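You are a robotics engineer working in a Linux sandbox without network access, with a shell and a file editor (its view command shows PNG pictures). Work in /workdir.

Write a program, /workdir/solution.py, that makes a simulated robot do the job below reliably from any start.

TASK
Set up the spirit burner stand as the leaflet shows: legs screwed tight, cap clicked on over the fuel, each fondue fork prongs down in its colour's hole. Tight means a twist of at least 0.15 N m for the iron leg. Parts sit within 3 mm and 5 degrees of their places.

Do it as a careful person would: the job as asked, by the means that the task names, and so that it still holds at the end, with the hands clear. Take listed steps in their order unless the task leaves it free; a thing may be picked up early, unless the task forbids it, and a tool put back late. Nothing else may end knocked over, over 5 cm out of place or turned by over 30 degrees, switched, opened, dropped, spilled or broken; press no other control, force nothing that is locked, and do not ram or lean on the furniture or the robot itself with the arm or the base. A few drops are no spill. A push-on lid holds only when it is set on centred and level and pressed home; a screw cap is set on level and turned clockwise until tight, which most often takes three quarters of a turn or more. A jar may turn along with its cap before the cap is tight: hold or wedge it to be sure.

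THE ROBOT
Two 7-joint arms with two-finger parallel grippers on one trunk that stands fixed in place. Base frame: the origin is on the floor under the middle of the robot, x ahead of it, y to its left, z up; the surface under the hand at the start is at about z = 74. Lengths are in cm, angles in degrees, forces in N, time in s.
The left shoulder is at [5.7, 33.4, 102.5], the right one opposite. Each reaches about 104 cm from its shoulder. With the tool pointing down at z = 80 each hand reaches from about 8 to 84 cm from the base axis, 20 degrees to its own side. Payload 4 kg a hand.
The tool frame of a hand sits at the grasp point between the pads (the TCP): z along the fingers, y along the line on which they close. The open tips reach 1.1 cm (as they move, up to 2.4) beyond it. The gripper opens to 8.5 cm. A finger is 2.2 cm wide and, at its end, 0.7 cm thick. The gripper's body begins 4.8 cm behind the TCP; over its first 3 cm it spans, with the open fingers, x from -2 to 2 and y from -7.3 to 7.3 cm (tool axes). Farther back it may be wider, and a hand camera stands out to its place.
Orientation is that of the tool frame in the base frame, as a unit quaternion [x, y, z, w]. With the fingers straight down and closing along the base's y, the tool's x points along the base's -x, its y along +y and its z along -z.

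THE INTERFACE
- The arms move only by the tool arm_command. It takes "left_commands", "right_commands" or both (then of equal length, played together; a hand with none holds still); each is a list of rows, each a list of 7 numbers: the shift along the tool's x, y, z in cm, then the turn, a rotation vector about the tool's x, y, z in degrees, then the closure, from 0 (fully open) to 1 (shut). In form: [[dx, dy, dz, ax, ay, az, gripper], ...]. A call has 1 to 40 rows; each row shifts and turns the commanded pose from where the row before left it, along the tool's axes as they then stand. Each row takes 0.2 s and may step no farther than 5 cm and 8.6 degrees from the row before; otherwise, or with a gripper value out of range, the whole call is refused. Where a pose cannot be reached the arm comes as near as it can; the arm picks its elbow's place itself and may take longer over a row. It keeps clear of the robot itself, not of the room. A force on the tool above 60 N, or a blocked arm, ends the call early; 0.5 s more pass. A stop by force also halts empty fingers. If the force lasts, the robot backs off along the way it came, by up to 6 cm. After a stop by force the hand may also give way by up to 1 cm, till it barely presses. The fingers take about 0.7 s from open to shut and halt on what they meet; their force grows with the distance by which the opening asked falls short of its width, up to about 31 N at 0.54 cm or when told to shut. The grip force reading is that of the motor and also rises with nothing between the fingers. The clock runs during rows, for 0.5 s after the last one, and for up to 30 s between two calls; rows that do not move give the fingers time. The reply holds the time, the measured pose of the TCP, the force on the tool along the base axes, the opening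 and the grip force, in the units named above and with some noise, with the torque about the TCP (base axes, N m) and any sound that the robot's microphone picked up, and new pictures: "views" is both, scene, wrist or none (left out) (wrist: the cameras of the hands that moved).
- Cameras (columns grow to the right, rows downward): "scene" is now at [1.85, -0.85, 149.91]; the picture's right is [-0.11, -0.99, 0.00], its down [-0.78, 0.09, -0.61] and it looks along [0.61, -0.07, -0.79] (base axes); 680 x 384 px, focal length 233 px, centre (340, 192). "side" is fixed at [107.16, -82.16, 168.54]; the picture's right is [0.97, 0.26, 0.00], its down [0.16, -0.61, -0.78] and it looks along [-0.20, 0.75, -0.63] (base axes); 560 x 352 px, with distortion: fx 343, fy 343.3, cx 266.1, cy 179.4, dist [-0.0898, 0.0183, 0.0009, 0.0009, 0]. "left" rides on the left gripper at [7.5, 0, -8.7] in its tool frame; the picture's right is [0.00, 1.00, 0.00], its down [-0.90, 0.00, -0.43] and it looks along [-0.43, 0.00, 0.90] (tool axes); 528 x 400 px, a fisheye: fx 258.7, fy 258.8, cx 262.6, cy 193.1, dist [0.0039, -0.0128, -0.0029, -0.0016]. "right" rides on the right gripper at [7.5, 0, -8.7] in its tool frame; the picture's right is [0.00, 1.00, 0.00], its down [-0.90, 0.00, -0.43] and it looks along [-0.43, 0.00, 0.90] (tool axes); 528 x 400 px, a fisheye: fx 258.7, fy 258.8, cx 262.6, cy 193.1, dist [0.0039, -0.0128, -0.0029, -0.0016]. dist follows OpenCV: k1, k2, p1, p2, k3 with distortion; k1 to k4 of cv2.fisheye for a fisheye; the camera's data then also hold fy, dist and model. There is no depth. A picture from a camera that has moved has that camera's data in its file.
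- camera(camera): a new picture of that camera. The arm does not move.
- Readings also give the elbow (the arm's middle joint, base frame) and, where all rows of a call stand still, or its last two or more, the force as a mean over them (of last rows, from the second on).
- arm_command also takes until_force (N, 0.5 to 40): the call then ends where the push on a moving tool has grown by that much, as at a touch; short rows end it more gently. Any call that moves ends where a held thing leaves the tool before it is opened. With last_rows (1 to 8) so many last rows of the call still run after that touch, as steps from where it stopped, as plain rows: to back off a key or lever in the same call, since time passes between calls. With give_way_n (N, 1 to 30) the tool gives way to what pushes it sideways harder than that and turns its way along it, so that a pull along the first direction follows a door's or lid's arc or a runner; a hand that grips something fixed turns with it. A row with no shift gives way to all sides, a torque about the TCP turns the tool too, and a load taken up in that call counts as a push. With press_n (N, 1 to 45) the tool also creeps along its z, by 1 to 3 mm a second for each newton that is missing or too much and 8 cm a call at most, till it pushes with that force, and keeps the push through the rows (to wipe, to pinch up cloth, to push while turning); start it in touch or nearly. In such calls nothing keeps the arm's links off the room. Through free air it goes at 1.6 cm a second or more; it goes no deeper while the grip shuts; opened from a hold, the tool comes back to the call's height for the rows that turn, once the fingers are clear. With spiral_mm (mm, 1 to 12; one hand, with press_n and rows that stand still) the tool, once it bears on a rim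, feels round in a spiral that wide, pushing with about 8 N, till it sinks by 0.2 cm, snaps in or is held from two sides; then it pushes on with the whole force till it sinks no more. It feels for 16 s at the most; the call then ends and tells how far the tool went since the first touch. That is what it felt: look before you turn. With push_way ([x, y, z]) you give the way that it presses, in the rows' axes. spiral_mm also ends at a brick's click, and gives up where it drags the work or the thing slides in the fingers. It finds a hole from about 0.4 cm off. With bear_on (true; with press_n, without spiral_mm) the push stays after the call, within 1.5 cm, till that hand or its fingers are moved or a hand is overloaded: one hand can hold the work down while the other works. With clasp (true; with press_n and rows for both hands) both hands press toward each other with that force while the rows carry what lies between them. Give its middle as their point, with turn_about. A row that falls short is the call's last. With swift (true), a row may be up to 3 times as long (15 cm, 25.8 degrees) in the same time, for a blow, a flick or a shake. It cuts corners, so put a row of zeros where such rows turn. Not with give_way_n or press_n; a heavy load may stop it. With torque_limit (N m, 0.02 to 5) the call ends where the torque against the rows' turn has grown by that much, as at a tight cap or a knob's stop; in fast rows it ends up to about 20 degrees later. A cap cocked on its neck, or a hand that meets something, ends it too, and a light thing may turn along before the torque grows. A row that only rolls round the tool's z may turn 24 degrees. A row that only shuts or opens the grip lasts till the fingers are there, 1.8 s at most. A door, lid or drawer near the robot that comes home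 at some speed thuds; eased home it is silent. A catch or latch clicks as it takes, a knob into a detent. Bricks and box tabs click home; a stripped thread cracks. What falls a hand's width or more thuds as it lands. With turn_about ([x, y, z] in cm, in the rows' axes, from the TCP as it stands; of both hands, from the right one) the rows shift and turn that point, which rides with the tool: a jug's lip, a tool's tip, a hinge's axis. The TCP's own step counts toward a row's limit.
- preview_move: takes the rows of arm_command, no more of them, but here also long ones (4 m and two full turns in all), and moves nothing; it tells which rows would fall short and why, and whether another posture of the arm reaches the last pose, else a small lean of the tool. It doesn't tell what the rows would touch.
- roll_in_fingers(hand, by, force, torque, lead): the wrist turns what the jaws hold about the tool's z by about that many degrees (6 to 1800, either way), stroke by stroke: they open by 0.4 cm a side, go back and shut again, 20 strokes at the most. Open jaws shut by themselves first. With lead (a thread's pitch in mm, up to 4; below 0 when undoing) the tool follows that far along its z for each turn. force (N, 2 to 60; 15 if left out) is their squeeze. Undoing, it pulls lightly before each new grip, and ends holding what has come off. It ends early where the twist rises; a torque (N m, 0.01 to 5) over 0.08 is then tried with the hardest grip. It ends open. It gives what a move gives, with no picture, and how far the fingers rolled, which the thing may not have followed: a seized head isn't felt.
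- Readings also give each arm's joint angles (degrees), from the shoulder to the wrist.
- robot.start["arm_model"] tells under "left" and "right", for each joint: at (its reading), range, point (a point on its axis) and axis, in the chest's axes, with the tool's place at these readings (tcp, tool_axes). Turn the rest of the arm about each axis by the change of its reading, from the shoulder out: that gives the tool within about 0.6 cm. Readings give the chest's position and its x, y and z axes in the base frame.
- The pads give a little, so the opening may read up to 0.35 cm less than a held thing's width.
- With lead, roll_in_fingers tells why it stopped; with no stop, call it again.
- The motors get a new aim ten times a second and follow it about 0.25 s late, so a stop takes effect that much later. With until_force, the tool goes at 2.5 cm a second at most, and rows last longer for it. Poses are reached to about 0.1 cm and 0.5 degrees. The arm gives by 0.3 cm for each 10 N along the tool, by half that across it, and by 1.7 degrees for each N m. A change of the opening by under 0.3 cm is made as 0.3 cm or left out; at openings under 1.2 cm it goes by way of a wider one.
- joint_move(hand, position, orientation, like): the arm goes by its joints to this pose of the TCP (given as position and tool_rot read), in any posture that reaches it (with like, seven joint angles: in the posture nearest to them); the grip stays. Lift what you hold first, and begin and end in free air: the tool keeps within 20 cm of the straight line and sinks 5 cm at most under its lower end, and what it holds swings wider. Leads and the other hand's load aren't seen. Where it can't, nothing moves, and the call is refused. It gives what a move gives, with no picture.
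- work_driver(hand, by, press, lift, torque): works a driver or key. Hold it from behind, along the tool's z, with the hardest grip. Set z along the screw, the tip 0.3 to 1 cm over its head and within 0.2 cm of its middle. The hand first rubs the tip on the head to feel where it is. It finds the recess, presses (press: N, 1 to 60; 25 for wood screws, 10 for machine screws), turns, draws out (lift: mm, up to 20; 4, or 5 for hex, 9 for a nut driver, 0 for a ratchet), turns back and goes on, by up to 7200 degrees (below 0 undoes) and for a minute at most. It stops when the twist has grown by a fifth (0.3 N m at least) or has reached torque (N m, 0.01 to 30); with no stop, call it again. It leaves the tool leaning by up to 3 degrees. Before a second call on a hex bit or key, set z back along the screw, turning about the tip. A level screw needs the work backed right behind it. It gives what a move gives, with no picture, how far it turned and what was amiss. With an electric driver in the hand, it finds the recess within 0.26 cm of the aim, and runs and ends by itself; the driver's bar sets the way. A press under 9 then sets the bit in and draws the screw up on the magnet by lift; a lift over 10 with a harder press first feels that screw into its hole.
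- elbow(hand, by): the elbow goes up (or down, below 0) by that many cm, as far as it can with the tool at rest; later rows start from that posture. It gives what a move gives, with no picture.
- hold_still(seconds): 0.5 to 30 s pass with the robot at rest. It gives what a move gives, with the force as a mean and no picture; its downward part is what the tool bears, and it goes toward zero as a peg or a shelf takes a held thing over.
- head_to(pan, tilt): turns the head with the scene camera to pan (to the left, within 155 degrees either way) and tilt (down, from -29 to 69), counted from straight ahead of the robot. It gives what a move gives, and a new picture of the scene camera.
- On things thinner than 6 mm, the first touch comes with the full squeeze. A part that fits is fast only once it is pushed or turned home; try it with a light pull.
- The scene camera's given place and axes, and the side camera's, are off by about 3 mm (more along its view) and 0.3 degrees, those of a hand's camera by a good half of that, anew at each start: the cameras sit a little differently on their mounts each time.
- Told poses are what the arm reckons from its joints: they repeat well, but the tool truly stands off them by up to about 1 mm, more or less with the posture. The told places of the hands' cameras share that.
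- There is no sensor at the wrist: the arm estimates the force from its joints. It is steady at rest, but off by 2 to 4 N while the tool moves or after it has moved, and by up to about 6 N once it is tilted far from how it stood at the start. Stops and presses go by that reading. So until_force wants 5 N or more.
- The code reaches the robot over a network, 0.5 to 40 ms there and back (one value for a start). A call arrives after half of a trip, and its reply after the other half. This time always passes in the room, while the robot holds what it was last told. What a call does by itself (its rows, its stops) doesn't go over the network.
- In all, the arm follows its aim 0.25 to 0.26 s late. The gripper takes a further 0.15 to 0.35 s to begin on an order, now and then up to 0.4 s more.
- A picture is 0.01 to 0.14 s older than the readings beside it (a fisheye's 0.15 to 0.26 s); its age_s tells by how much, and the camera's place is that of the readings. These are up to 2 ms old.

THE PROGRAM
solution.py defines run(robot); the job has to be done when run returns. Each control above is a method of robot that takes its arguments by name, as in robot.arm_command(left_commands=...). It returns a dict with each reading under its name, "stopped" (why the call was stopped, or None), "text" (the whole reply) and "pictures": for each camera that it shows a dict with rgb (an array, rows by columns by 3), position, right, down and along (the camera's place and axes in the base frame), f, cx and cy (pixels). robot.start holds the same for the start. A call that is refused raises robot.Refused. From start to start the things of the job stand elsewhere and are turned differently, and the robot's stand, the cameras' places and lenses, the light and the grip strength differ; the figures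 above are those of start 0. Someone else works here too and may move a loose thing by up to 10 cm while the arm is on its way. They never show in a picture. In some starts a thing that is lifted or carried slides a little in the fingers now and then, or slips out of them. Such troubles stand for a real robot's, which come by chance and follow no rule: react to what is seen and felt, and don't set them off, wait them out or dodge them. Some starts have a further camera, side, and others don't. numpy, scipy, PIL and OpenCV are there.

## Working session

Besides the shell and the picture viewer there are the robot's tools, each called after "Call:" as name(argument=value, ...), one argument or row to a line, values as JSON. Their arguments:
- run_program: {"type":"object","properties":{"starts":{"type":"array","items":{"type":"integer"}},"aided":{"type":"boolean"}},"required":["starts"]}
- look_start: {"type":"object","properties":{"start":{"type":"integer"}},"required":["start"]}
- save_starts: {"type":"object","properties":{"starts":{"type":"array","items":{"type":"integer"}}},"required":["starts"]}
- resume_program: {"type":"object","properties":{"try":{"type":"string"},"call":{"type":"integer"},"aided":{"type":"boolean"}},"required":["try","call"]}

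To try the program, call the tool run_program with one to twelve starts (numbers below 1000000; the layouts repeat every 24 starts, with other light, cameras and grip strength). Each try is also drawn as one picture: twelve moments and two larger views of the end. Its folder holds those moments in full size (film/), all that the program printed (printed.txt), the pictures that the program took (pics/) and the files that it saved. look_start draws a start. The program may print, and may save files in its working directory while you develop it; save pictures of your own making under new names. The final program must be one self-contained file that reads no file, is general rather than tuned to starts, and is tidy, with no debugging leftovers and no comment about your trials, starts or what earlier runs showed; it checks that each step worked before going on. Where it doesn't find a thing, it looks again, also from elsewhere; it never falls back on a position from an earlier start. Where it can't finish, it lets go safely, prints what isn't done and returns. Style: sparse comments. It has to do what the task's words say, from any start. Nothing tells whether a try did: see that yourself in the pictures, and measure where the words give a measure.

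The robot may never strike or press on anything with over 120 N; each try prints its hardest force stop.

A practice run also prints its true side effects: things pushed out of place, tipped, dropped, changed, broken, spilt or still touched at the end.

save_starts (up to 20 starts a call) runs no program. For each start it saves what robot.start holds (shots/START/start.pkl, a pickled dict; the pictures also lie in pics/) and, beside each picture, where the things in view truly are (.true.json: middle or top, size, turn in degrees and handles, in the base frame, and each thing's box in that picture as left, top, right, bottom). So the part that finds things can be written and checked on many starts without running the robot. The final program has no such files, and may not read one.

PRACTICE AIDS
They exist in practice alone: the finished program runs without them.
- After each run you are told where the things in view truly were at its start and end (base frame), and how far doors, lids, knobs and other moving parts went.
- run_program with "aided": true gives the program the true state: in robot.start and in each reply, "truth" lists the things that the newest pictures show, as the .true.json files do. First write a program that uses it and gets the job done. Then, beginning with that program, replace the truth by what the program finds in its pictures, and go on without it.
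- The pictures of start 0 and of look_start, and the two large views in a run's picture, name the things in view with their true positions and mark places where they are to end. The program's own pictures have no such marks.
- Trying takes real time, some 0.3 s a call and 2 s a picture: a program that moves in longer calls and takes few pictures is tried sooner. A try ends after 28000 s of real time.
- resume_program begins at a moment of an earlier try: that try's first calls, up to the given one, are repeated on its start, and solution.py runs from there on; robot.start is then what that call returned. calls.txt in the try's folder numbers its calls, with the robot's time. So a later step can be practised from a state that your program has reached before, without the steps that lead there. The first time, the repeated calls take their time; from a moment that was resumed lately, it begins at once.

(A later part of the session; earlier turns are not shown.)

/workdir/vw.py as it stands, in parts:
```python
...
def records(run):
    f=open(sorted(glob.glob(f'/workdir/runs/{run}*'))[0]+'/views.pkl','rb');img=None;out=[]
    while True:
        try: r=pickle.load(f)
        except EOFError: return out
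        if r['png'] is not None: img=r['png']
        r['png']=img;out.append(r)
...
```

```bash
cd /workdir && grep -n "leg 3" runs/028_start8/log.txt | head -5; awk '/DONE leg 2/{f=1} f' runs/028_start8/log.txt | head -70 | cut -c1-330
```

```text
1:[17s c18] survey unsure: [('board', [51.0, 5.0]), ('fuel tin', [76.0, -11.0]), ('burner cap', [78.0, -30.0]), ('leg 1', [40.0, 21.0]), ('leg 2', [75.0, 17.0]), ('leg 3', [74.0, 27.0]), ('pot ring', [49.0, 37.0]), ('caquelon', [78.0, 47.0]), ('red fork', [50.0, -15.0]), ('yellow fork', [50.0, -20.0]), ('green fork', [51.0, -24.0]), ('blue fork', [51.0, -28.0])] missing: ['burner cup']
11:[74s c54]   locate leg 3 True 0.85/144 at [73.58 25.61 75.25] by [-0.54 -1.08 -0.  ] 0.3deg
141:[814s c419] grasp leg 3 left cost 6.3 tilt 25 to [64. 18. 74.]
142:[824s c424]   locate leg 3 True 0.93/140 at [73.6  25.64 75.25] by [ 0.02  0.03 -0.  ] 0.0deg
143:[827s c427]   locate leg 3 True 0.91/140 at [73.56 25.62 75.25] by [-0.05 -0.02  0.  ] 0.0deg
[806s c414] DONE leg 2 [-5.54 -3.2   2.  ] 0.0 lean 0.0
[814s c419] survey unsure: [] missing: []
[814s c419] grasp leg 3 left cost 6.3 tilt 25 to [64. 18. 74.]
[824s c424]   locate leg 3 True 0.93/140 at [73.6  25.64 75.25] by [ 0.02  0.03 -0.  ] 0.0deg
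[827s c427]   locate leg 3 True 0.91/140 at [73.56 25.62 75.25] by [-0.05 -0.02  0.  ] 0.0deg
[830s c430]   locate leg 3 True 0.93/135 at [73.57 25.63 75.25] by [0.02 0.   0.  ] 0.1deg
[834s c435]   grasped 2.58
[837s c438]     fit leg 3 hand 0.99/117 [-0.02 -0.02 -0.11  0.   -0.03  0.1 ] sd [0.01 0.01 0.03 0.2  0.15 0.12]
[845s c444]     fit leg 3 hand 0.96/117 [ 0.    0.01 -0.01 -0.01  0.    0.  ] sd [0.01 0.01 0.01 0.11 0.15 0.2 ]
[852s c450]   LOWERED leg 3 0.01 off [ 0.05 -0.06] F [-1.9  2.8 -3.6]
[856s c454]   locate leg 3 True 0.88/139 at [64.01 18.03 78.7 ] by [ 0.01  0.03 -0.  ] 0.0deg
[856s c454] grasp leg 3 left cost 2.4 tilt 0 to [50.85  1.37 76.  ]
[865s c460]   locate leg 3 True 0.78/106 at [64.03 18.01 78.7 ] by [ 0.02 -0.02  0.  ] 0.0deg
[869s c463]   locate leg 3 True 0.81/115 at [64.03 17.99 78.7 ] by [-0.01 -0.02  0.  ] 0.0deg
[872s c466]   locate leg 3 True 0.96/125 at [64.01 17.99 78.7 ] by [-0.02 -0.    0.  ] 0.0deg
[876s c471]   grasped 2.55
[878s c472]   stopped arm_command stopped in row 5 (left hand): the held thing left the tool; the commanded pose is now the measured one
[879s c474]     fit leg 3 hand 0.14/63 [0.   0.   0.01 0.   0.   0.  ] sd [0.01 0.04 0.08 0.2  0.15 0.2 ]
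[879s c474]     fit leg 3 hand 0.29/63 [-0.01 -0.05 -0.05  0.09  1.35 -0.  ] sd [0.14 0.05 0.17 0.44 1.05 0.5 ]
[879s c474]     fit leg 3 hand 0.77/78 [ 0.09  0.01  1.73 -0.25  2.89  0.  ] sd [0.1  0.02 0.15 0.23 0.54 0.5 ]
[885s c478]     fit leg 3 hand 0.69/78 [ 0.   -0.01  0.01  0.    0.   -0.  ] sd [0.01 0.02 0.06 0.17 0.13 0.2 ]
[885s c478]     fit leg 3 hand 0.69/77 [ 0.05 -0.03  0.13 -0.07 -0.7   0.  ] sd [0.11 0.04 0.15 0.34 0.49 0.5 ]
[885s c478]     fit leg 3 hand 0.72/80 [-0.05 -0.02 -0.25  0.12 -0.91 -0.  ] sd [0.12 0.02 0.16 0.24 0.55 0.5 ]
[885s c478]     fit leg 3 hand 0.74/80 [-0.07 -0.02 -0.99  0.13 -0.78 -0.  ] sd [0.12 0.03 0.15 0.24 0.52 0.5 ]
[885s c478]     fit leg 3 hand 0.46/80 [-0.1  -0.05 -0.38 -0.03  4.07  0.  ] sd [0.12 0.03 0.15 0.31 0.73 0.5 ]
[885s c478]     fit leg 3 hand 0.50/80 [-0.08 -0.05  0.43 -0.07  4.41  0.  ] sd [0.11 0.02 0.15 0.27 0.7  0.5 ]
[885s c478]     fit board aim 0.91/212 [ 0.05  0.02 -0.   -0.    0.   -0.  ] sd [0.01 0.02 0.   0.   0.   0.1 ]
[887s c481]     fit leg 3 hand 0.73/78 [ 0.   -0.    0.01 -0.03 -0.    0.  ] sd [0.01 0.02 0.04 0.16 0.13 0.2 ]
[887s c481]     fit leg 3 hand 0.68/77 [ 0.03 -0.01 -0.01 -0.1  -0.12  0.  ] sd [0.12 0.03 0.14 0.26 0.49 0.5 ]
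[887s c481]     fit board aim 0.88/420 [-0.    0.   -0.   -0.    0.    0.03] sd [0.01 0.01 0.   0.   0.   0.07]
[892s c487]   LOWERED leg 3 1.13 off [ 0.14 -0.11] F [ 0.2  0.6 -0.6]
[910s c488]   spiral ['the left tool went since the first touch: [0.17, 0.07, -0.55]']
[932s c489]   stopped roll_in_fingers the grip shut on nothing
[932s c489]   roll [51.19, 1.5, 86.05] ['fingers rolled: 230.0', 'strokes: 2', 'stopped: the grip shut on nothing']
[938s c492]   stopped roll_in_fingers the jaws are shut, and hold nothing
[938s c492]   roll [51.2, 1.52, 83.38] ['fingers rolled: 0.0', 'strokes: 0', 'stopped: the jaws are shut, and hold nothing']
[940s c493]   stopped roll_in_fingers the jaws are shut, and hold nothing
[940s c493]   roll [51.2, 1.52, 83.38] ['fingers rolled: 0.0', 'strokes: 0', 'stopped: the jaws are shut, and hold nothing']
[942s c494]   stopped roll_in_fingers the jaws are shut, and hold nothing
[942s c494]   roll [51.2, 1.52, 83.38] ['fingers rolled: 0.0', 'strokes: 0', 'stopped: the jaws are shut, and hold nothing']
[944s c495]   stopped roll_in_fingers the jaws are shut, and hold nothing
[944s c495]   roll [51.2, 1.52, 83.38] ['fingers rolled: 0.0', 'strokes: 0', 'stopped: the jaws are shut, and hold nothing']
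[944s c495] !! 944 s: the leg does not get tight
[957s c502]   LANDED [('iron leg', [48.0, 3.3, 80.2], 45), ('iron leg', [45.8, 11.2, 80.7], 0), ('iron leg', [39.8, 1.9, 80.7], 0)]
[957s c502] survey unsure: [] missing: []
[957s c502] grasp leg 3 right cost 2.4 tilt 0 to [50.9   1.39 76.  ]
[965s c507]   locate leg 3 False 0.29/79 at [45.41 11.94 77.25] by [-5.72 10.54 -4.02] 166.3deg
[965s c507] !! 965 s: the leg 3 is not where it was
[978s c513] survey unsure: [('leg 3', [51.0, 1.0])] missing: []
[986s c518]   locate leg 3 True 0.53/104 at [49.19  4.95 77.25] by [-1.94  3.55 -4.02] 146.2deg
[986s c518] !! 986 s: no way is found to bring the leg 3 to its place
[998s c524] survey unsure: [('leg 3', [49.0, 5.0])] missing: []
[1014s c530]   locate leg 3 False 0.45/82 at [47.83  4.81 77.25] by [-1.36 -0.14 -0.  ] 21.9deg
[1026s c535]   locate leg 3 False 0.42/113 at [46.89  0.06 77.25] by [-2.3  -4.89  0.  ] 102.5deg
[1036s c540] survey unsure: [('leg 3', [52.0, 4.0])] missing: []
[1050s c545]   locate leg 3 False 0.42/119 at [47.84  3.39 80.7 ] by [-3.83 -0.2   3.45] 175.5deg
[1063s c550]   locate leg 3 False 0.28/127 at [52.42  2.84 77.25] by [ 0.74 -0.75  0.  ] 3.1deg
[1074s c555] survey unsure: [('leg 3', [56.0, -3.0])] missing: []
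[1081s c559]   locate leg 3 False 0.34/100 at [48.9   4.95 77.25] by [-7.04  8.07  0.  ] 167.6deg
[1098s c564]   locate leg 3 False 0.34/122 at [ 47.82 -12.88  76.8 ] by [-8.12 -9.76 -0.45] 163.7deg
[1117s c570] survey unsure: [('leg 3', [58.0, 12.0])] missing: []
[1132s c575]   locate leg 3 False 0.35/55 at [59.38 11.71 78.7 ] by [ 1.32 -0.15  1.45] 94.6deg
[1149s c580]   locate leg 3 False 0.27/73 at [48.45  2.67 77.25] by [-9.61 -9.19 -0.  ] 97.7deg
[1157s c584] survey unsure: [('leg 3', [49.0, 6.0])] missing: []
[1169s c588]   locate leg 3 True 0.56/108 at [46.49  0.93 77.25] by [-2.24 -5.44 -3.45] 173.6deg
[1169s c588] !! 1169 s: no way is found to bring the leg 3 to its place
[1187s c594] survey unsure: [('leg 3', [46.0, 1.0])] missing: []
[1202s c600]   locate leg 3 False 0.36/101 at [47.59  6.83 77.25] by [ 1.1  5.9 -0. ] 83.2deg
[1211s c604]   locate leg 3 True 0.76/80 at [46.8   2.66 77.76] by [0.31 1.73 0.51] 21.7deg
[1211s c604] !! 1211 s: no way is found to bring the leg 3 to its place
```

```bash
cd /workdir && awk '/DONE red fork/{f=1} f' runs/028_start23/log.txt | head -50 | cut -c1-250
```

```text
[1226s c641] DONE red fork [14.67 -6.43  2.01] 105.0 lean 6.7
[1237s c648] survey unsure: [] missing: []
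[1237s c648] grasp green fork right cost 5.6 tilt 0 to [49.5   8.26 74.55]
[1276s c653]   locate green fork True 0.83/153 at [ 58.94 -29.86  76.1 ] by [-0.14 -0.08 -0.  ] 0.3deg
[1280s c656]   locate green fork True 0.87/149 at [ 58.91 -29.9   76.1 ] by [-0.03 -0.04 -0.  ] 0.1deg
[1282s c659]   locate green fork True 0.88/145 at [ 59.08 -29.86  76.1 ] by [ 0.18  0.04 -0.  ] 0.1deg
[1287s c664]   grasped 1.08
[1290s c667]     fit green fork hand 0.85/91 [ 0.   -0.01 -0.02 -0.01  0.02 -0.  ] sd [0.01 0.01 0.02 0.13 0.15 0.2 ]
[1290s c667]     fit green fork hand 0.90/91 [ 0.04 -0.01 -0.01  0.11  0.33 -0.02] sd [0.05 0.01 0.03 0.17 0.34 0.49]
[1298s c674]     fit green fork hand 0.43/90 [ 0.   -0.02 -0.04  0.07  0.   -0.  ] sd [0.01 0.01 0.02 0.14 0.15 0.2 ]
[1298s c674]     fit green fork hand 0.64/92 [ 0.06 -0.01 -0.04  0.03  0.53 -0.02] sd [0.05 0.01 0.04 0.15 0.36 0.49]
[1298s c674]     fit green fork hand 0.64/92 [ 0.05 -0.01 -0.83  0.03  0.54 -0.02] sd [0.05 0.01 0.03 0.15 0.34 0.49]
[1298s c674]     fit green fork hand 0.26/62 [ 0.   -0.03  0.05  0.01  0.01  0.01] sd [0.06 0.02 0.37 0.16 0.5  0.5 ]
[1298s c674]     fit green fork hand 0.64/92 [ 0.06 -0.01  0.76  0.03  0.52 -0.02] sd [0.05 0.01 0.04 0.15 0.37 0.49]
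[1298s c674]     fit green fork hand 0.67/92 [ 0.06 -0.01  1.55  0.02  0.5  -0.02] sd [0.05 0.02 0.04 0.15 0.39 0.49]
[1304s c680]   LOWERED green fork 0.06 off [ 0.08 -0.03] F [-2.7  2.8 -0.3]
[1308s c684]   locate green fork True 0.85/152 at [40.7  -7.   74.55] by [-0.05 -0.1  -0.  ] 0.3deg
[1308s c684] grasp blue fork right cost 4.1 tilt 0 to [ 42.5  -18.74  74.55]
[1345s c689]   locate blue fork True 0.86/153 at [ 59.38 -34.04  76.1 ] by [-0.09 -0.03 -0.  ] 0.0deg
[1349s c692]   locate blue fork True 0.88/149 at [ 59.45 -34.03  76.1 ] by [ 0.07  0.   -0.  ] 0.1deg
[1352s c695]   locate blue fork True 0.87/145 at [ 59.42 -34.06  76.1 ] by [-0.04 -0.02  0.  ] 0.0deg
[1356s c700]   grasped 1.11
[1359s c703]     fit blue fork hand 0.67/92 [ 0.   -0.01 -0.09 -0.03  0.01 -0.  ] sd [0.01 0.01 0.03 0.14 0.15 0.2 ]
[1359s c703]     fit blue fork hand 0.83/92 [ 0.05 -0.01 -0.09 -0.12  0.41 -0.03] sd [0.05 0.01 0.03 0.17 0.34 0.49]
[1366s c707]     fit blue fork hand 0.74/91 [ 0.    0.    0.01  0.    0.05 -0.  ] sd [0.01 0.01 0.02 0.11 0.14 0.2 ]
[1366s c707]     fit blue fork hand 0.74/91 [ 0.02  0.    0.03 -0.    0.15  0.  ] sd [0.05 0.01 0.04 0.14 0.35 0.49]
[1374s c713]   LOWERED blue fork -0.09 off [ 0.01 -0.07] F [-2.2  1.4 -0.5]
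[1377s c717]   locate blue fork True 0.75/152 at [ 51.25 -34.06  74.55] by [-0.   -0.17 -0.  ] 0.2deg
[1377s c717] !! 1377 s: no way is found to bring the yellow fork to its place
[1388s c722] survey unsure: [('yellow fork', [59.0, -26.0])] missing: []
[1394s c726]   locate yellow fork True 0.91/153 at [ 58.7  -25.66  76.46] by [-0.02  0.    0.  ] 0.3deg
[1394s c726] !! 1394 s: no way is found to bring the yellow fork to its place
[1404s c731] survey unsure: [('yellow fork', [59.0, -26.0])] missing: []
[1408s c734]   locate yellow fork True 0.92/153 at [ 58.69 -25.65  76.46] by [-0.01  0.    0.  ] 0.0deg
[1408s c734] !! 1408 s: no way is found to bring the yellow fork to its place
[1420s c739] survey unsure: [('yellow fork', [59.0, -26.0])] missing: []
[1423s c742]   locate yellow fork True 0.92/153 at [ 58.7  -25.65  76.46] by [0.01 0.   0.  ] 0.0deg
[1423s c742] !! 1423 s: no way is found to bring the yellow fork to its place
[1434s c747] survey unsure: [('yellow fork', [59.0, -26.0])] missing: []
[1437s c750]   locate yellow fork True 0.92/153 at [ 58.71 -25.65  76.46] by [0.01 0.   0.  ] 0.0deg
[1437s c750] !! 1437 s: no way is found to bring the yellow fork to its place
[1448s c755] survey unsure: [('yellow fork', [59.0, -26.0])] missing: []
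[1451s c758]   locate yellow fork True 0.90/153 at [ 58.7  -25.65  76.46] by [-0.01 -0.01  0.  ] 0.1deg
[1451s c758] !! 1451 s: no way is found to bring the yellow fork to its place
[1462s c763] survey unsure: [('yellow fork', [59.0, -26.0])] missing: []
[1466s c766]   locate yellow fork True 0.90/153 at [ 58.7  -25.68  76.46] by [ 0.   -0.02  0.  ] 0.1deg
[1466s c766] !! 1466 s: no way is found to bring the yellow fork to its place
[1477s c771] survey unsure: [('yellow fork', [59.0, -26.0])] missing: []
[1480s c774]   locate yellow fork True 0.90/153 at [ 58.73 -25.65  76.46] by [0.03 0.03 0.  ] 0.1deg
[1480s c774] !! 1480 s: no way is found to bring the yellow fork to its place
```

```bash
cd /workdir && grep -n "yellow" runs/028_start23/log.txt | head -8 | cut -c1-250; cat vw.py; python - <<'E'
from vw import *
r=[r for r in records('028_start23') if r['name']=='yellow fork']
for x in r[:3]: print(x['n'],x['score'],x['pose'][0],x['pose'][1].round(2).tolist())
E
```

```text
1:[16s c17] survey unsure: [('board', [62.0, -2.0]), ('burner cup', [89.0, -27.0]), ('fuel tin', [79.0, 3.0]), ('burner cap', [59.0, -44.0]), ('leg 1', [47.0, -2.0]), ('leg 2', [62.0, 24.0]), ('leg 3', [77.0, 20.0]), ('pot ring', [55.0, 41.0]), ('caq
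6:[42s c33]   locate yellow fork True 0.86/153 at [ 58.73 -25.66  76.46] by [-0.66  0.66  0.36] 12.9deg
270:[1377s c717] !! 1377 s: no way is found to bring the yellow fork to its place
271:[1388s c722] survey unsure: [('yellow fork', [59.0, -26.0])] missing: []
272:[1394s c726]   locate yellow fork True 0.91/153 at [ 58.7  -25.66  76.46] by [-0.02  0.    0.  ] 0.3deg
273:[1394s c726] !! 1394 s: no way is found to bring the yellow fork to its place
274:[1404s c731] survey unsure: [('yellow fork', [59.0, -26.0])] missing: []
275:[1408s c734]   locate yellow fork True 0.92/153 at [ 58.69 -25.65  76.46] by [-0.01  0.    0.  ] 0.0deg
from lib import *
def records(run):
    f=open(sorted(glob.glob(f'/workdir/runs/{run}*'))[0]+'/views.pkl','rb');img=None;out=[]
    while True:
        try: r=pickle.load(f)
        except EOFError: return out
        if r['png'] is not None: img=r['png']
        r['png']=img;out.append(r)
def view_of(r,mask=True):
    v=View.__new__(View);v.rgb=cv2.imdecode(r['png'],1).astype(np.float32);v.pose=Pose(*r['cam']);v.tool=Pose(*r['tool']);v.focal,v.centre,v.lens=r['lens'];v.free=cv2.imdecode(r['free'],0);return v
def world_of(r):
    w=World()
    for t in w.things:
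        if t.name in r['world']: t.pose=Pose(*r['world'][t.name]);t.sure=True
    return w,[t for t in w.things if t.name==r['name']][0]
def draw(v,pose,edges,found,label,px=480,full=False,gain=1.3):
    E=pose@edges[:,:3];found=np.zeros(len(E),bool) if found is None or len(found)!=len(E) else found
    P=v.project(E) if len(E) else np.array([[264,200.]]);c=(P.min(0)+P.max(0))/2;r=int(np.ptp(P,axis=0).max()/2*1.15+14)
    if full or r>170: c,r=(264,264),264
    S=max(1,round(px/2/r));im=show(v,[],S,gain)
    cs,_=cv2.findContours(cv2.resize(v.free,None,fx=S,fy=S,interpolation=cv2.INTER_NEAREST),cv2.RETR_LIST,cv2.CHAIN_APPROX_NONE);cv2.drawContours(im,cs,-1,(255,120,0),1)
    for u,k in zip(P,found): x,y=np.round((u+.5)*S-1).astype(int);cv2.rectangle(im,(x,y),(x+1,y+1),(0,255,0) if k else (0,0,255),-1)
    im=np.pad(im,((300*S,)*2,(300*S,)*2,(0,0)));x,y=((np.array(c)-r+300)*S).astype(int);im=cv2.resize(im[y:y+2*r*S,x:x+2*r*S],(px,px),interpolation=cv2.INTER_AREA)
    cv2.putText(im,label,(4,16),0,.5,(0,255,255),1);return im
if __name__=='__main__':
    R=records(sys.argv[1]);ims=[]
    for a in sys.argv[2:]:
        full=a.endswith('f');n,_,name=a.rstrip('f').partition(':')
        rs=[r for r in R if r['n']==int(n) and name in r['name']]
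        r=rs[-1] if name else rs[0]
        ims.append(draw(view_of(r),Pose(*r['pose']),r['edges'],r['found'],f"{r['n']} {r['name']} {r['score']:.2f}",480 if len(sys.argv)>5 else 640,full))
    mont(ims,'v/a.png',min(4,len(ims)))
33 0.8562091503267973 [ 76.062 -23.877  74.872] [[-0.07, 0.12, -0.99], [-0.21, -0.97, -0.1], [-0.98, 0.2, 0.09]]
726 0.9084967320261438 [ 76.047 -23.956  74.872] [[-0.07, 0.11, -0.99], [-0.21, -0.97, -0.1], [-0.98, 0.2, 0.09]]
734 0.9150326797385621 [ 76.035 -23.945  74.872] [[-0.07, 0.11, -0.99], [-0.21, -0.97, -0.1], [-0.98, 0.2, 0.09]]
```

```bash
cd /workdir && for f in runs/0[12]*/log.txt; do grep -H -A0 "left the tool" $f | cut -c1-110; done | wc -l; grep -h "slipped out" runs/02[2-8]*/log.txt | awk '{$1="";$2="";$3="";$4="";$5="";print}' | sort | uniq -c; grep -H LANDED runs/02*/log.txt | cut -c1-220; ls -d runs/02[2-8]* | wc -l
```

```text
49
      1      1 slipped out of the fingers
      1      1 slipped out of the fingers [ -9.6 52.9 -29. 75. 26.3 81.4 51.2] [-10.85 52.9 -29.8 74.63 23.73 82.72 54.41] [52.33 32.28 83.51] [51.52 31.65 84.03]
      1      1 slipped out of the fingers [ 17.8 41.2 -19.3 59.7 11.6 79.5 68.9] [ 15.98 36.76 -22.97 67.68 13.26 77.88 71.07] [57.89 5.98 98.49] [54.11 7.04 99.08]
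      1      1 slipped out of the fingers [-26.2 49.2 -28.1 98.6 -27.2 44.5 -14.7] [-27.23 51.54 -30.3 95.92 -28.17 47.96 8.52] [53.2 20.24 82.86] [53.66 18.82 83.9 ]
      1      2 slipped out of the fingers [ 3.1 64.1 -28.9 53.2 -19.2 60.4 48.3] [ 0.92 62.98 -30. 55.22 -20.12 61.58 42.52] [66.8 3.5 87.12] [65.93 2.28 88.28]
      1      3 slipped out of the fingers [ 0.7 44.5 -28. 80.4 22.3 60.6 -48. ] [ 8.57 50.76 -30. 65.22 24.5 69.73 -49.5 ] [ 58.08 -17.86 86.49] [ 61.35 -10.27 87.83]
      1      3 slipped out of the fingers [ 10.9 37.2 -30.6 61.8 18.9 85. 114.5] [ 14.24 36.06 -30. 54.82 17.14 92.83 114.91] [ 55.68 9.51 102.88] [ 54.1 7.58 107.47]
      1      3 slipped out of the fingers [ 11.8 67.2 -30.3 39.7 53.2 67.7 105.7] [ 12.25 65.38 -30. 43.03 53.2 68.79 101.24] [ 81.39 -16.49 84.84] [ 79.54 -16.13 85.3 ]
      1      3 slipped out of the fingers [ 47.2 39.6 -27.9 74.8 78.1 67.3 80.4] [ 46.12 40.13 -30. 74.68 79.1 68.44 80.52] [ 56.52 15.02 106.84] [ 56.54 14.99 106.75]
      1      3 slipped out of the fingers [-10.4 53.1 -28.2 79.2 -18.7 49.3 -9. ] [-11.08 53.47 -28.74 78.69 -19.53 50.26 -12.15] [61.52 10.17 85.06] [61.53 10.01 85.52]
      1      3 slipped out of the fingers [-15.2 58.1 -29.5 75.6 -9.3 61.1 -26. ] [-15.94 62.43 -30. 70.06 -13.02 69.24 3.95] [ 57.79 -16.92 81.42] [ 57.25 -16.03 81.88]
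      1      3 slipped out of the fingers [-25.3 48.1 -27.9 105.8 -41.1 34.7 32.1] [-27.38 50.6 -30. 104.63 -42.11 36.34 21.12] [53.5 17.69 82.54] [53.82 17.04 82.86]
      1      cup slipped out of the fingers [ 13. 47.7 -28.7 76.3 24.5 62.1 51.8] [ 12.93 47.62 -28.95 76.42 24.85 61.99 51.58] [55.77 6.88 85.53] [55.76 6.88 85.57]
      1      cup slipped out of the fingers [ 15.5 48.9 -29.5 71.8 25.1 65.2 50.4] [ 15.54 48.98 -29.55 71.6 24.95 65.29 50.64] [56.18 4.21 86.5 ] [56.2 4.17 86.56]
      1      fork slipped out of the fingers [ -3.3 42.8 -27.1 95.3 40.1 55.5 -124.3] [ -4.86 44.5 -30. 98.77 43.81 55.38 -138.63] [54.28 29.11 82.63] [51.97 29.41 80.74]
      1      fork slipped out of the fingers [ 1.5 51.3 -25.1 70.2 22.1 62.9 -64.7] [ 4.2 45.94 -25.15 79.45 21.67 59.61 -92.66] [63.33 19.03 84.05] [58.35 16.44 85.07]
      1      fork slipped out of the fingers [ 52.6 68.8 -29.5 42.5 72.8 69.3 -73.6] [ 52.63 58.65 -30. 49.96 71.66 79.49 -40.5 ] [ 59.21 -25.25 86.41] [ 56.36 -20.14 95.6 ]
      1      fork slipped out of the fingers [-22.4 37.4 -26.4 99.7 22.2 47.8 -13.5] [-19.23 35.76 -35.15 72.95 20.99 77.41 -14.14] [ 52.02 -37.34 84.3 ] [ 58.29 -33.43 99.23]
      1      fork slipped out of the fingers [-34.9 56.8 -31. 83.9 -18.5 55.3 101.5] [-28.37 51.66 -29.64 82.44 -23.94 57.75 52.27] [58.63 29.13 82.48] [60.11 23.33 87.85]
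      1      ring slipped out of the fingers [-14.5 39. -28.6 89.9 23. 57.1 61.1] [-15.58 39.44 -30.04 90.4 24.05 56.67 60.06] [55.71 31.26 87.27] [55.63 31.26 86.97]
      1      slipped out of the fingers [ -8.1 56.6 -29. 49.7 24.6 78.3 92.2] [ -3.49 54.92 -30. 49.59 24.86 80.45 79.29] [70.34 30.47 88.85] [69.27 25.07 90.99]
      1      the blue fork slipped out of the fingers
      1      the burner cap slipped out of the fingers
      3      the burner cup slipped out of the fingers
      1      the caquelon slipped out of the fingers
      1      the fuel tin slipped out of the fingers
      3      the green fork slipped out of the fingers
      6      the leg 1 slipped out of the fingers
      1      the leg 2 slipped out of the fingers
      9      the leg 3 slipped out of the fingers
      1      the pot ring slipped out of the fingers
      1      the yellow fork slipped out of the fingers
runs/024_start12/log.txt:[386s c284]   LANDED [('iron leg', [89.7, -21.3, 75.3], 90), ('iron leg', [72.9, -20.7, 75.3], 90), ('iron leg', [55.0, -17.7, 75.3], 90)]
runs/024_start6/log.txt:[1439s c806]   LANDED [('green dipping fork', [59.3, 16.4, 76.3], 96)]
runs/024_start8/log.txt:[362s c252]   LANDED [('iron leg', [73.6, 25.7, 75.3], 90), ('iron leg', [40.2, 21.6, 75.3], 90), ('iron leg', [74.1, 15.9, 75.3], 90)]
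runs/024_start8/log.txt:[713s c405]   LANDED [('iron leg', [73.6, 25.7, 75.3], 90), ('iron leg', [45.7, 11.2, 80.7], 0), ('iron leg', [68.8, 9.8, 75.3], 90)]
runs/024_start9/log.txt:[780s c400]   LANDED [('iron leg', [52.0, -7.5, 80.7], 0), ('iron leg', [53.9, 3.5, 80.7], 0), ('iron leg', [63.2, -19.6, 75.3], 90)]
runs/024_start9/log.txt:[872s c465]   LANDED [('iron leg', [52.0, -7.5, 80.7], 0), ('iron leg', [53.9, 3.5, 80.7], 0), ('iron leg', [58.2, -17.9, 78.7], 0)]
runs/025_start11/log.txt:[1043s c525]   LANDED [('pot ring', [47.7, 30.9, 74.7], 0)]
runs/025_start4/log.txt:[287s c218]   LANDED [('iron leg', [31.8, 8.0, 75.3], 90), ('iron leg', [53.0, 33.3, 75.3], 90), ('iron leg', [76.9, 13.4, 75.3], 90)]
runs/025_start4/log.txt:[871s c395]   LANDED [('iron leg', [64.2, -5.2, 80.7], 0), ('iron leg', [53.9, -1.2, 80.7], 0), ('iron leg', [76.9, 13.4, 75.3], 90)]
runs/025_start4/log.txt:[1242s c579]   LANDED [('small caquelon', [71.0, 31.8, 77.4], 0)]
runs/025_start9/log.txt:[506s c272]   LANDED [('iron leg', [84.4, 0.0, 75.3], 90), ('iron leg', [54.1, 3.7, 80.7], 0), ('iron leg', [63.2, -19.6, 75.3], 90)]
runs/026_start17/log.txt:[172s c130]   LANDED [('fuel tin', [70.2, 33.5, 75.4], 0)]
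runs/026_start18/log.txt:[812s c449]   LANDED [('iron leg', [62.1, -7.6, 80.7], 0), ('iron leg', [51.2, -9.3, 80.7], 0), ('iron leg', [60.3, 7.2, 78.7], 0)]
runs/026_start18/log.txt:[1220s c657]   LANDED [('yellow dipping fork', [65.2, -24.5, 76.1], 90)]
runs/026_start20/log.txt:[303s c216]   LANDED [('iron leg', [56.6, 17.3, 75.3], 90), ('iron leg', [42.9, 20.0, 75.3], 90), ('iron leg', [69.6, 19.7, 75.3], 90)]
runs/026_start20/log.txt:[840s c443]   LANDED [('iron leg', [52.6, 20.3, 75.3], 90), ('iron leg', [54.9, 0.0, 80.7], 0), ('iron leg', [44.4, -3.6, 80.7], 0)]
runs/026_start20/log.txt:[888s c476]   LANDED [('iron leg', [53.6, 12.8, 75.3], 90), ('iron leg', [54.9, 0.0, 80.7], 0), ('iron leg', [44.4, -3.6, 80.7], 0)]
runs/026_start21/log.txt:[211s c147]   LANDED [('burner cup', [58.5, -6.1, 77.2], 0)]
runs/026_start22/log.txt:[754s c378]   LANDED [('iron leg', [38.4, 19.5, 75.3], 90), ('iron leg', [53.4, 0.4, 80.7], 0), ('iron leg', [62.9, -5.3, 80.7], 0)]
runs/026_start9/log.txt:[122s c88]   LANDED [('burner cup', [52.2, 18.2, 75.2], 0)]
runs/027_start12/log.txt:[759s c400]   LANDED [('iron leg', [85.4, -14.1, 75.3], 90), ('iron leg', [67.4, 3.8, 80.7], 0), ('iron leg', [60.7, -5.0, 80.7], 0)]
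runs/027_start12/log.txt:[823s c438]   LANDED [('iron leg', [57.7, -16.1, 75.3], 90), ('iron leg', [67.4, 3.8, 80.7], 0), ('iron leg', [60.7, -5.0, 80.7], 0)]
runs/027_start12/log.txt:[873s c469]   LANDED [('iron leg', [58.1, -11.7, 75.3], 90), ('iron leg', [67.4, 3.8, 80.7], 0), ('iron leg', [60.7, -5.0, 80.7], 0)]
runs/027_start17/log.txt:[423s c290]   LANDED [('iron leg', [51.7, 17.3, 75.3], 90), ('iron leg', [83.3, -26.5, 75.3], 90), ('iron leg', [50.0, -12.6, 75.3], 90)]
runs/027_start20/log.txt:[1290s c653]   LANDED [('green dipping fork', [56.2, -37.4, 76.1], 90)]
runs/027_start23/log.txt:[656s c337]   LANDED [('iron leg', [60.4, 10.7, 80.7], 0), ('iron leg', [61.0, 25.3, 75.3], 90), ('iron leg', [15.0, -15.9, 5.9], 175)]
runs/027_start9/log.txt:[124s c88]   LANDED [('burner cup', [58.6, 11.4, 75.2], 0)]
runs/028_start17/log.txt:[1497s c837]   LANDED [('green dipping fork', [53.9, 23.7, 74.5], 90)]
runs/028_start17/log.txt:[1647s c948]   LANDED [('blue dipping fork', [59.0, 23.3, 74.5], 90)]
runs/028_start21/log.txt:[746s c378]   LANDED [('iron leg', [64.4, -3.8, 80.7], 0), ('iron leg', [57.6, -12.6, 80.7], 0), ('iron leg', [51.0, 13.0, 75.3], 90)]
runs/028_start8/log.txt:[233s c175]   LANDED [('burner cap', [77.9, -31.3, 75.1], 0)]
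runs/028_start8/log.txt:[957s c502]   LANDED [('iron leg', [48.0, 3.3, 80.2], 45), ('iron leg', [45.8, 11.2, 80.7], 0), ('iron leg', [39.8, 1.9, 80.7], 0)]
46
```

```bash
cd /workdir && awk '/DONE pot ring/{f=1} /DONE caquelon/{f=0} f' runs/028_start20/log.txt | grep -v "fit board" | cut -c1-200 | head -50; echo; awk '/DONE green fork/{f=1} /DONE blue/{f=0} f' runs/028_start20/log.txt | grep -v "fit " | cut -c1-200 | head -30
```

```text
[945s c455] DONE pot ring [-0.  -0.  10.5] 0.0 lean 0.0
[951s c459] survey unsure: [] missing: []
[951s c459] grasp caquelon left cost 5.0 tilt 12 to [50.49 -4.84 85.32]
[971s c465]   locate caquelon True 0.96/157 at [85.13 26.4  80.  ] by [-0.07  0.12 -0.  ] 0.1deg
[975s c468]   locate caquelon True 0.89/132 at [85.14 26.37 80.  ] by [ 0.01 -0.03 -0.  ] 0.1deg
[978s c471]   locate caquelon True 0.86/115 at [85.16 26.36 80.  ] by [ 0.02 -0.01 -0.  ] 0.1deg
[983s c476]   grasped 0.86
[986s c479]     fit caquelon hand 0.67/91 [-0.01 -0.09 -0.01 -0.77 -0.07 -0.38] sd [0.03 0.03 0.04 0.22 0.34 0.31]
[986s c479]     fit caquelon hand 0.68/91 [-0.03 -0.11 -0.02 -0.79  0.07 -0.66] sd [0.04 0.03 0.05 0.25 0.48 0.39]
[986s c479]     fit caquelon hand 0.67/92 [-0.03 -0.06 -0.86 -1.   -1.63 -0.1 ] sd [0.04 0.03 0.05 0.28 0.47 0.38]
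[986s c479]     fit caquelon hand 0.58/95 [-0.65 -0.04 -1.69 -0.87 -1.81 -6.14] sd [0.11 0.04 0.05 0.28 0.46 1.  ]
[986s c479]     fit caquelon hand 0.68/91 [-0.06 -0.03  0.71 -0.87 -1.74 -0.01] sd [0.04 0.03 0.05 0.28 0.48 0.39]
[986s c479]     fit caquelon hand 0.19/80 [ 0.12  0.02 -0.15  4.9  12.47 -4.85] sd [0.19 0.14 0.21 0.98 0.68 1.17]
[1002s c486]     fit caquelon hand 0.41/94 [-0.01 -0.08  0.04  0.11 -0.26  0.32] sd [0.04 0.03 0.06 0.36 0.39 0.38]
[1002s c486]     fit caquelon hand 0.63/91 [ 0.42  0.07 -0.29  2.1  -5.99  2.88] sd [0.05 0.04 0.09 0.47 0.76 0.53]
[1002s c486]     fit caquelon hand 0.48/96 [ 0.22  0.08 -0.46 -1.07 -4.87  1.45] sd [0.13 0.12 0.28 1.26 0.7  0.66]
[1002s c486]     fit caquelon hand 0.56/91 [ 0.34 -0.06 -1.41 -0.82 -4.94  1.72] sd [0.1  0.08 0.16 0.95 0.79 0.61]
[1002s c486]     fit caquelon hand 0.52/90 [ 0.02 -0.13  0.88 -0.35 -3.1   1.1 ] sd [0.24 0.05 0.06 0.35 0.56 2.25]
[1002s c486]     fit caquelon hand 0.26/84 [ 0.15 -0.05  0.66 -0.94 11.76 -7.02] sd [0.11 0.08 0.13 0.78 0.63 0.85]
[1002s c486]     fit pot ring aim 0.52/64 [ 0.03  0.1  -0.   -0.   -0.   -0.  ] sd [0.02 0.03 0.   0.   0.   0.  ]
[1005s c489]     fit caquelon hand 0.67/91 [-0.   -0.01 -0.01 -0.08 -0.1   0.06] sd [0.03 0.03 0.06 0.3  0.34 0.32]
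[1005s c489]     fit caquelon hand 0.65/91 [-0.02  0.01  0.02 -0.14 -0.27  0.05] sd [0.05 0.04 0.08 0.38 0.5  0.46]
[1005s c489]     fit caquelon hand 0.52/93 [-0.66  0.06 -0.77 -0.16 -0.82 -5.91] sd [0.08 0.04 0.09 0.43 0.56 0.69]
[1005s c489]     fit caquelon hand 0.55/95 [-0.52 -0.04 -1.38 -1.25  0.22 -3.32] sd [0.18 0.05 0.1  0.58 0.59 1.61]
[1005s c489]     fit caquelon hand 0.65/91 [-0.   -0.02  0.75  0.13 -0.27  0.12] sd [0.05 0.04 0.08 0.41 0.5  0.47]
[1005s c489]     fit caquelon hand 0.32/90 [ 0.5   0.03  1.01 -6.28 -3.42  5.89] sd [0.08 0.07 0.14 0.75 1.24 0.83]
[1005s c489]     fit pot ring aim 0.54/120 [ 0.03  0.13 -0.   -0.   -0.   -0.  ] sd [0.02 0.03 0.   0.   0.   0.  ]
[1011s c495]   LOWERED caquelon 0.59 off [-0.05 -0.09] F [-0.2  1.4 -2.3]
[1028s c496]   spiral ['the left tool went since the first touch: [-0.2, 0.06, -0.04]']
[1031s c499]     fit caquelon hand 0.65/89 [-0.01 -0.02  0.01 -0.2  -0.12  0.06] sd [0.03 0.03 0.06 0.29 0.39 0.31]
[1031s c499]     fit caquelon hand 0.66/91 [-0.03  0.02  0.02 -0.13 -0.81  0.28] sd [0.05 0.04 0.09 0.43 0.52 0.41]
[1031s c499]     fit caquelon hand 0.57/93 [-0.67  0.06 -0.78 -0.08 -1.3  -5.68] sd [0.06 0.04 0.09 0.45 0.54 0.55]
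[1031s c499]     fit caquelon hand 0.54/93 [-0.65  0.06 -1.52 -0.34 -1.35 -5.62] sd [0.07 0.04 0.09 0.45 0.53 0.55]
[1031s c499]     fit caquelon hand 0.64/91 [-0.03  0.    0.75  0.24 -0.83  0.35] sd [0.04 0.04 0.09 0.44 0.53 0.42]
[1031s c499]     fit caquelon hand 0.24/91 [ 0.55 -0.    1.1  -5.54 -3.31  6.88] sd [0.08 0.05 0.12 0.63 1.23 0.67]
[1031s c499]     fit pot ring aim 0.56/61 [-0.   0.1 -0.  -0.   0.   0. ] sd [0.02 0.03 0.   0.   0.   0.  ]
[1033s c502]     fit caquelon hand 0.67/90 [-0.01  0.02 -0.02  0.18 -0.08  0.  ] sd [0.03 0.03 0.06 0.31 0.39 0.31]
[1033s c502]     fit caquelon hand 0.63/91 [-0.01  0.03 -0.04  0.34 -0.59  0.26] sd [0.05 0.03 0.09 0.43 0.54 0.44]
[1033s c502]     fit caquelon hand 0.53/94 [-0.64  0.09 -0.8   0.23 -1.19 -5.65] sd [0.07 0.04 0.09 0.46 0.56 0.6 ]
[1033s c502]     fit caquelon hand 0.52/94 [-0.62  0.09 -1.53 -0.12 -1.27 -5.59] sd [0.07 0.04 0.09 0.47 0.55 0.59]
[1033s c502]     fit caquelon hand 0.63/91 [-0.    0.02  0.73  0.51 -0.65  0.34] sd [0.04 0.03 0.08 0.43 0.55 0.44]
[1033s c502]     fit caquelon hand 0.26/91 [ 0.44  0.04  0.88 -6.07 -5.09  6.27] sd [0.08 0.06 0.14 0.75 1.28 0.83]
[1033s c502]     fit pot ring aim 0.55/119 [ 0.01  0.1  -0.   -0.   -0.    0.  ] sd [0.02 0.03 0.   0.   0.   0.  ]
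[1040s c508]   LOWERED caquelon 0.56 off [-0.01 -0.04] F [-0.8  0.7 -1.8]
[1057s c509]   spiral ['the left tool went since the first touch: [0.38, -0.26, -0.04]']
[1059s c512]     fit caquelon hand 0.65/92 [ 0.   -0.    0.01 -0.02 -0.03 -0.27] sd [0.03 0.03 0.06 0.29 0.4  0.31]
[1059s c512]     fit caquelon hand 0.67/91 [ 0.    0.01  0.    0.04 -1.03  0.24] sd [0.04 0.04 0.09 0.43 0.55 0.41]
[1059s c512]     fit caquelon hand 0.68/91 [-0.    0.02 -0.74 -0.26 -1.    0.17] sd [0.05 0.04 0.08 0.4  0.54 0.4 ]
[1059s c512]     fit caquelon hand 0.56/94 [-0.63  0.06 -1.52 -0.31 -1.56 -5.73] sd [0.07 0.03 0.08 0.4  0.52 0.56]
[1059s c512]     fit caquelon hand 0.65/91 [ 0.    0.    0.75  0.29 -1.06  0.3 ] sd [0.04 0.03 0.08 0.42 0.55 0.42]

[1476s c788] DONE green fork [14.41  1.97  2.03] -0.0 lean 3.8
[1486s c794] survey unsure: [] missing: []
[1486s c794] grasp blue fork right cost 6.3 tilt 0 to [ 43.   -17.    74.55]
[1515s c799]   locate blue fork True 0.89/153 at [ 48.67 -41.82  76.1 ] by [-0.09 -0.04 -0.  ] 0.0deg
[1518s c802]   locate blue fork True 0.81/148 at [ 48.72 -41.82  76.1 ] by [ 0.05 -0.   -0.  ] 0.0deg
[1521s c805]   locate blue fork True 0.83/145 at [ 48.74 -41.82  76.1 ] by [ 0.02  0.   -0.  ] 0.4deg
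[1525s c810]   grasped 1.13
[1541s c823]   LOWERED blue fork 0.04 off [-0.01  0.08] F [-0.5 -1.5  1.6]
[1546s c827]   locate blue fork True 0.87/151 at [ 43.08 -34.53  74.55] by [ 0.08 -0.03 -0.  ] 0.3deg
[1546s c827] grasp blue fork right cost 6.0 tilt 0 to [ 43.   -17.    74.55]
[1579s c831]   locate blue fork True 0.83/153 at [ 43.11 -34.5   74.55] by [ 0.03  0.03 -0.  ] 0.3deg
[1582s c834]   locate blue fork True 0.76/148 at [ 43.1  -34.56  74.55] by [-0.01 -0.06 -0.  ] 0.2deg
[1584s c835] !! 1584 s: the fingers met something at the blue fork
[1593s c841] survey unsure: [('blue fork', [43.0, -35.0])] missing: []
[1598s c845]   locate blue fork True 1.00/153 at [ 43.04 -34.4   74.55] by [-0.06  0.16 -0.  ] 0.1deg
[1598s c845] grasp blue fork right cost 3.8 tilt 50 to [65.54 -9.96 76.05]
[1610s c849]   locate blue fork True 0.97/153 at [ 43.08 -34.3   74.55] by [ 0.04  0.09 -0.  ] 0.1deg
[1614s c852]   locate blue fork True 0.98/129 at [ 43.08 -34.42  74.55] by [-0.   -0.12 -0.  ] 0.0deg
[1616s c855]   locate blue fork True 0.94/101 at [ 43.08 -34.43  74.55] by [ 0.   -0.01 -0.  ] 0.1deg
[1621s c860]   grasped 1.09
[1648s c879]   LOWERED blue fork 5.05 off [0.13 0.14] F [-3.8 -1.5 -0.3]
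[1665s c891]   LOWERED blue fork 0.05 off [ 0.12 -0.05] F [-3.4 -0.1  0.7]
[1672s c898]   locate blue fork True 0.90/146 at [ 66.89 -10.55  93.44] by [ 1.38 -0.58 -0.11] 7.8deg
[1692s c907] DONE green fork [14.32  2.33  2.06] 0.0 lean 3.3
[1692s c907]   locate blue fork True 0.90/145 at [ 66.62 -10.56  93.51] by [ 1.05 -0.41 -0.04] 11.5deg
```

```bash
cd /workdir && awk '/DONE pot ring/{f=1} /DONE caquelon/{f=0} f' runs/028_start20/log.txt | grep -v "fit " | cut -c1-200 | tail -n +8; grep -h -A4 "grasp caquelon" runs/02[5-8]*/log.txt | grep -E "grasp" | awk '/grasp caq/{t=$9} /grasped/{print t, $4}' | sort | uniq -c | sort -k2,2n -k3,3n | tr '\n' ';'; echo; grep -h "LOWERED caquelon" runs/02[5-8]*/log.txt | awk '{print $5}' | sort -n | tr '\n' ' '
```

```text
[1011s c495]   LOWERED caquelon 0.59 off [-0.05 -0.09] F [-0.2  1.4 -2.3]
[1028s c496]   spiral ['the left tool went since the first touch: [-0.2, 0.06, -0.04]']
[1040s c508]   LOWERED caquelon 0.56 off [-0.01 -0.04] F [-0.8  0.7 -1.8]
[1057s c509]   spiral ['the left tool went since the first touch: [0.38, -0.26, -0.04]']
[1069s c521]   LOWERED caquelon 0.68 off [0.03 0.09] F [-0.3 -1.5 -3.6]
[1086s c522]   spiral ['the left tool went since the first touch: [0.07, -0.51, -0.05]']
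[1098s c534]   LOWERED caquelon 0.61 off [0.01 0.  ] F [-0.5  0.8 -2.1]
[1115s c535]   spiral ['the left tool went since the first touch: [-0.06, -0.4, -0.01]']
[1116s c536] !! 1116 s: the caquelon does not go into its place
[1130s c547]   LOWERED caquelon 0.47 off [ 0.06 -0.06] F [ 0.  -0.6 -2.4]
[1135s c551]   locate caquelon True 0.89/140 at [61.06 12.05 80.  ] by [ 0.06  0.05 -0.  ] 1.8deg
[1141s c555] survey unsure: [] missing: []
[1141s c555] grasp caquelon left cost 2.4 tilt 0 to [50.51 -4.87 85.32]
[1149s c560]   locate caquelon True 0.91/159 at [61.07 12.06 80.  ] by [ 0.02  0.   -0.  ] 0.2deg
[1152s c563]   locate caquelon True 0.90/142 at [61.1  12.06 80.  ] by [ 0.03  0.01 -0.  ] 0.1deg
[1156s c566]   locate caquelon True 0.89/136 at [61.14 12.07 80.  ] by [ 0.04  0.   -0.  ] 0.0deg
[1160s c571]   grasped 0.82
[1177s c586]   LOWERED caquelon 0.23 off [-0.05 -0.08] F [-1.3  0.1 -1. ]
[1181s c590]   locate caquelon True 0.84/146 at [50.51 -5.03 91.32] by [ 0.05 -0.12  0.  ] 0.2deg
      2 0 0.47;      5 0 0.48;      1 0 0.49;      3 0 0.79;      8 0 0.8;      4 0 0.81;      5 0 0.82;      2 12 0.84;      1 12 0.85;      2 12 0.86;      1 24 0.52;      1 24 0.55;      1 24 0.6;      1 24 0.87;
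-0.02 -0.00 0.08 0.12 0.13 0.14 0.14 0.14 0.14 0.16 0.16 0.17 0.17 0.17 0.18 0.19 0.19 0.19 0.19 0.20 0.20 0.20 0.21 0.21 0.22 0.22 0.23 0.23 0.23 0.24 0.24 0.24 0.28 0.34 0.47 0.52 0.56 0.59 0.61 0.65 0.68 
```

```bash
cd /workdir && python vw.py 028_start20 479f 486f 489f 489:ringf && echo done
```

```text
done
```

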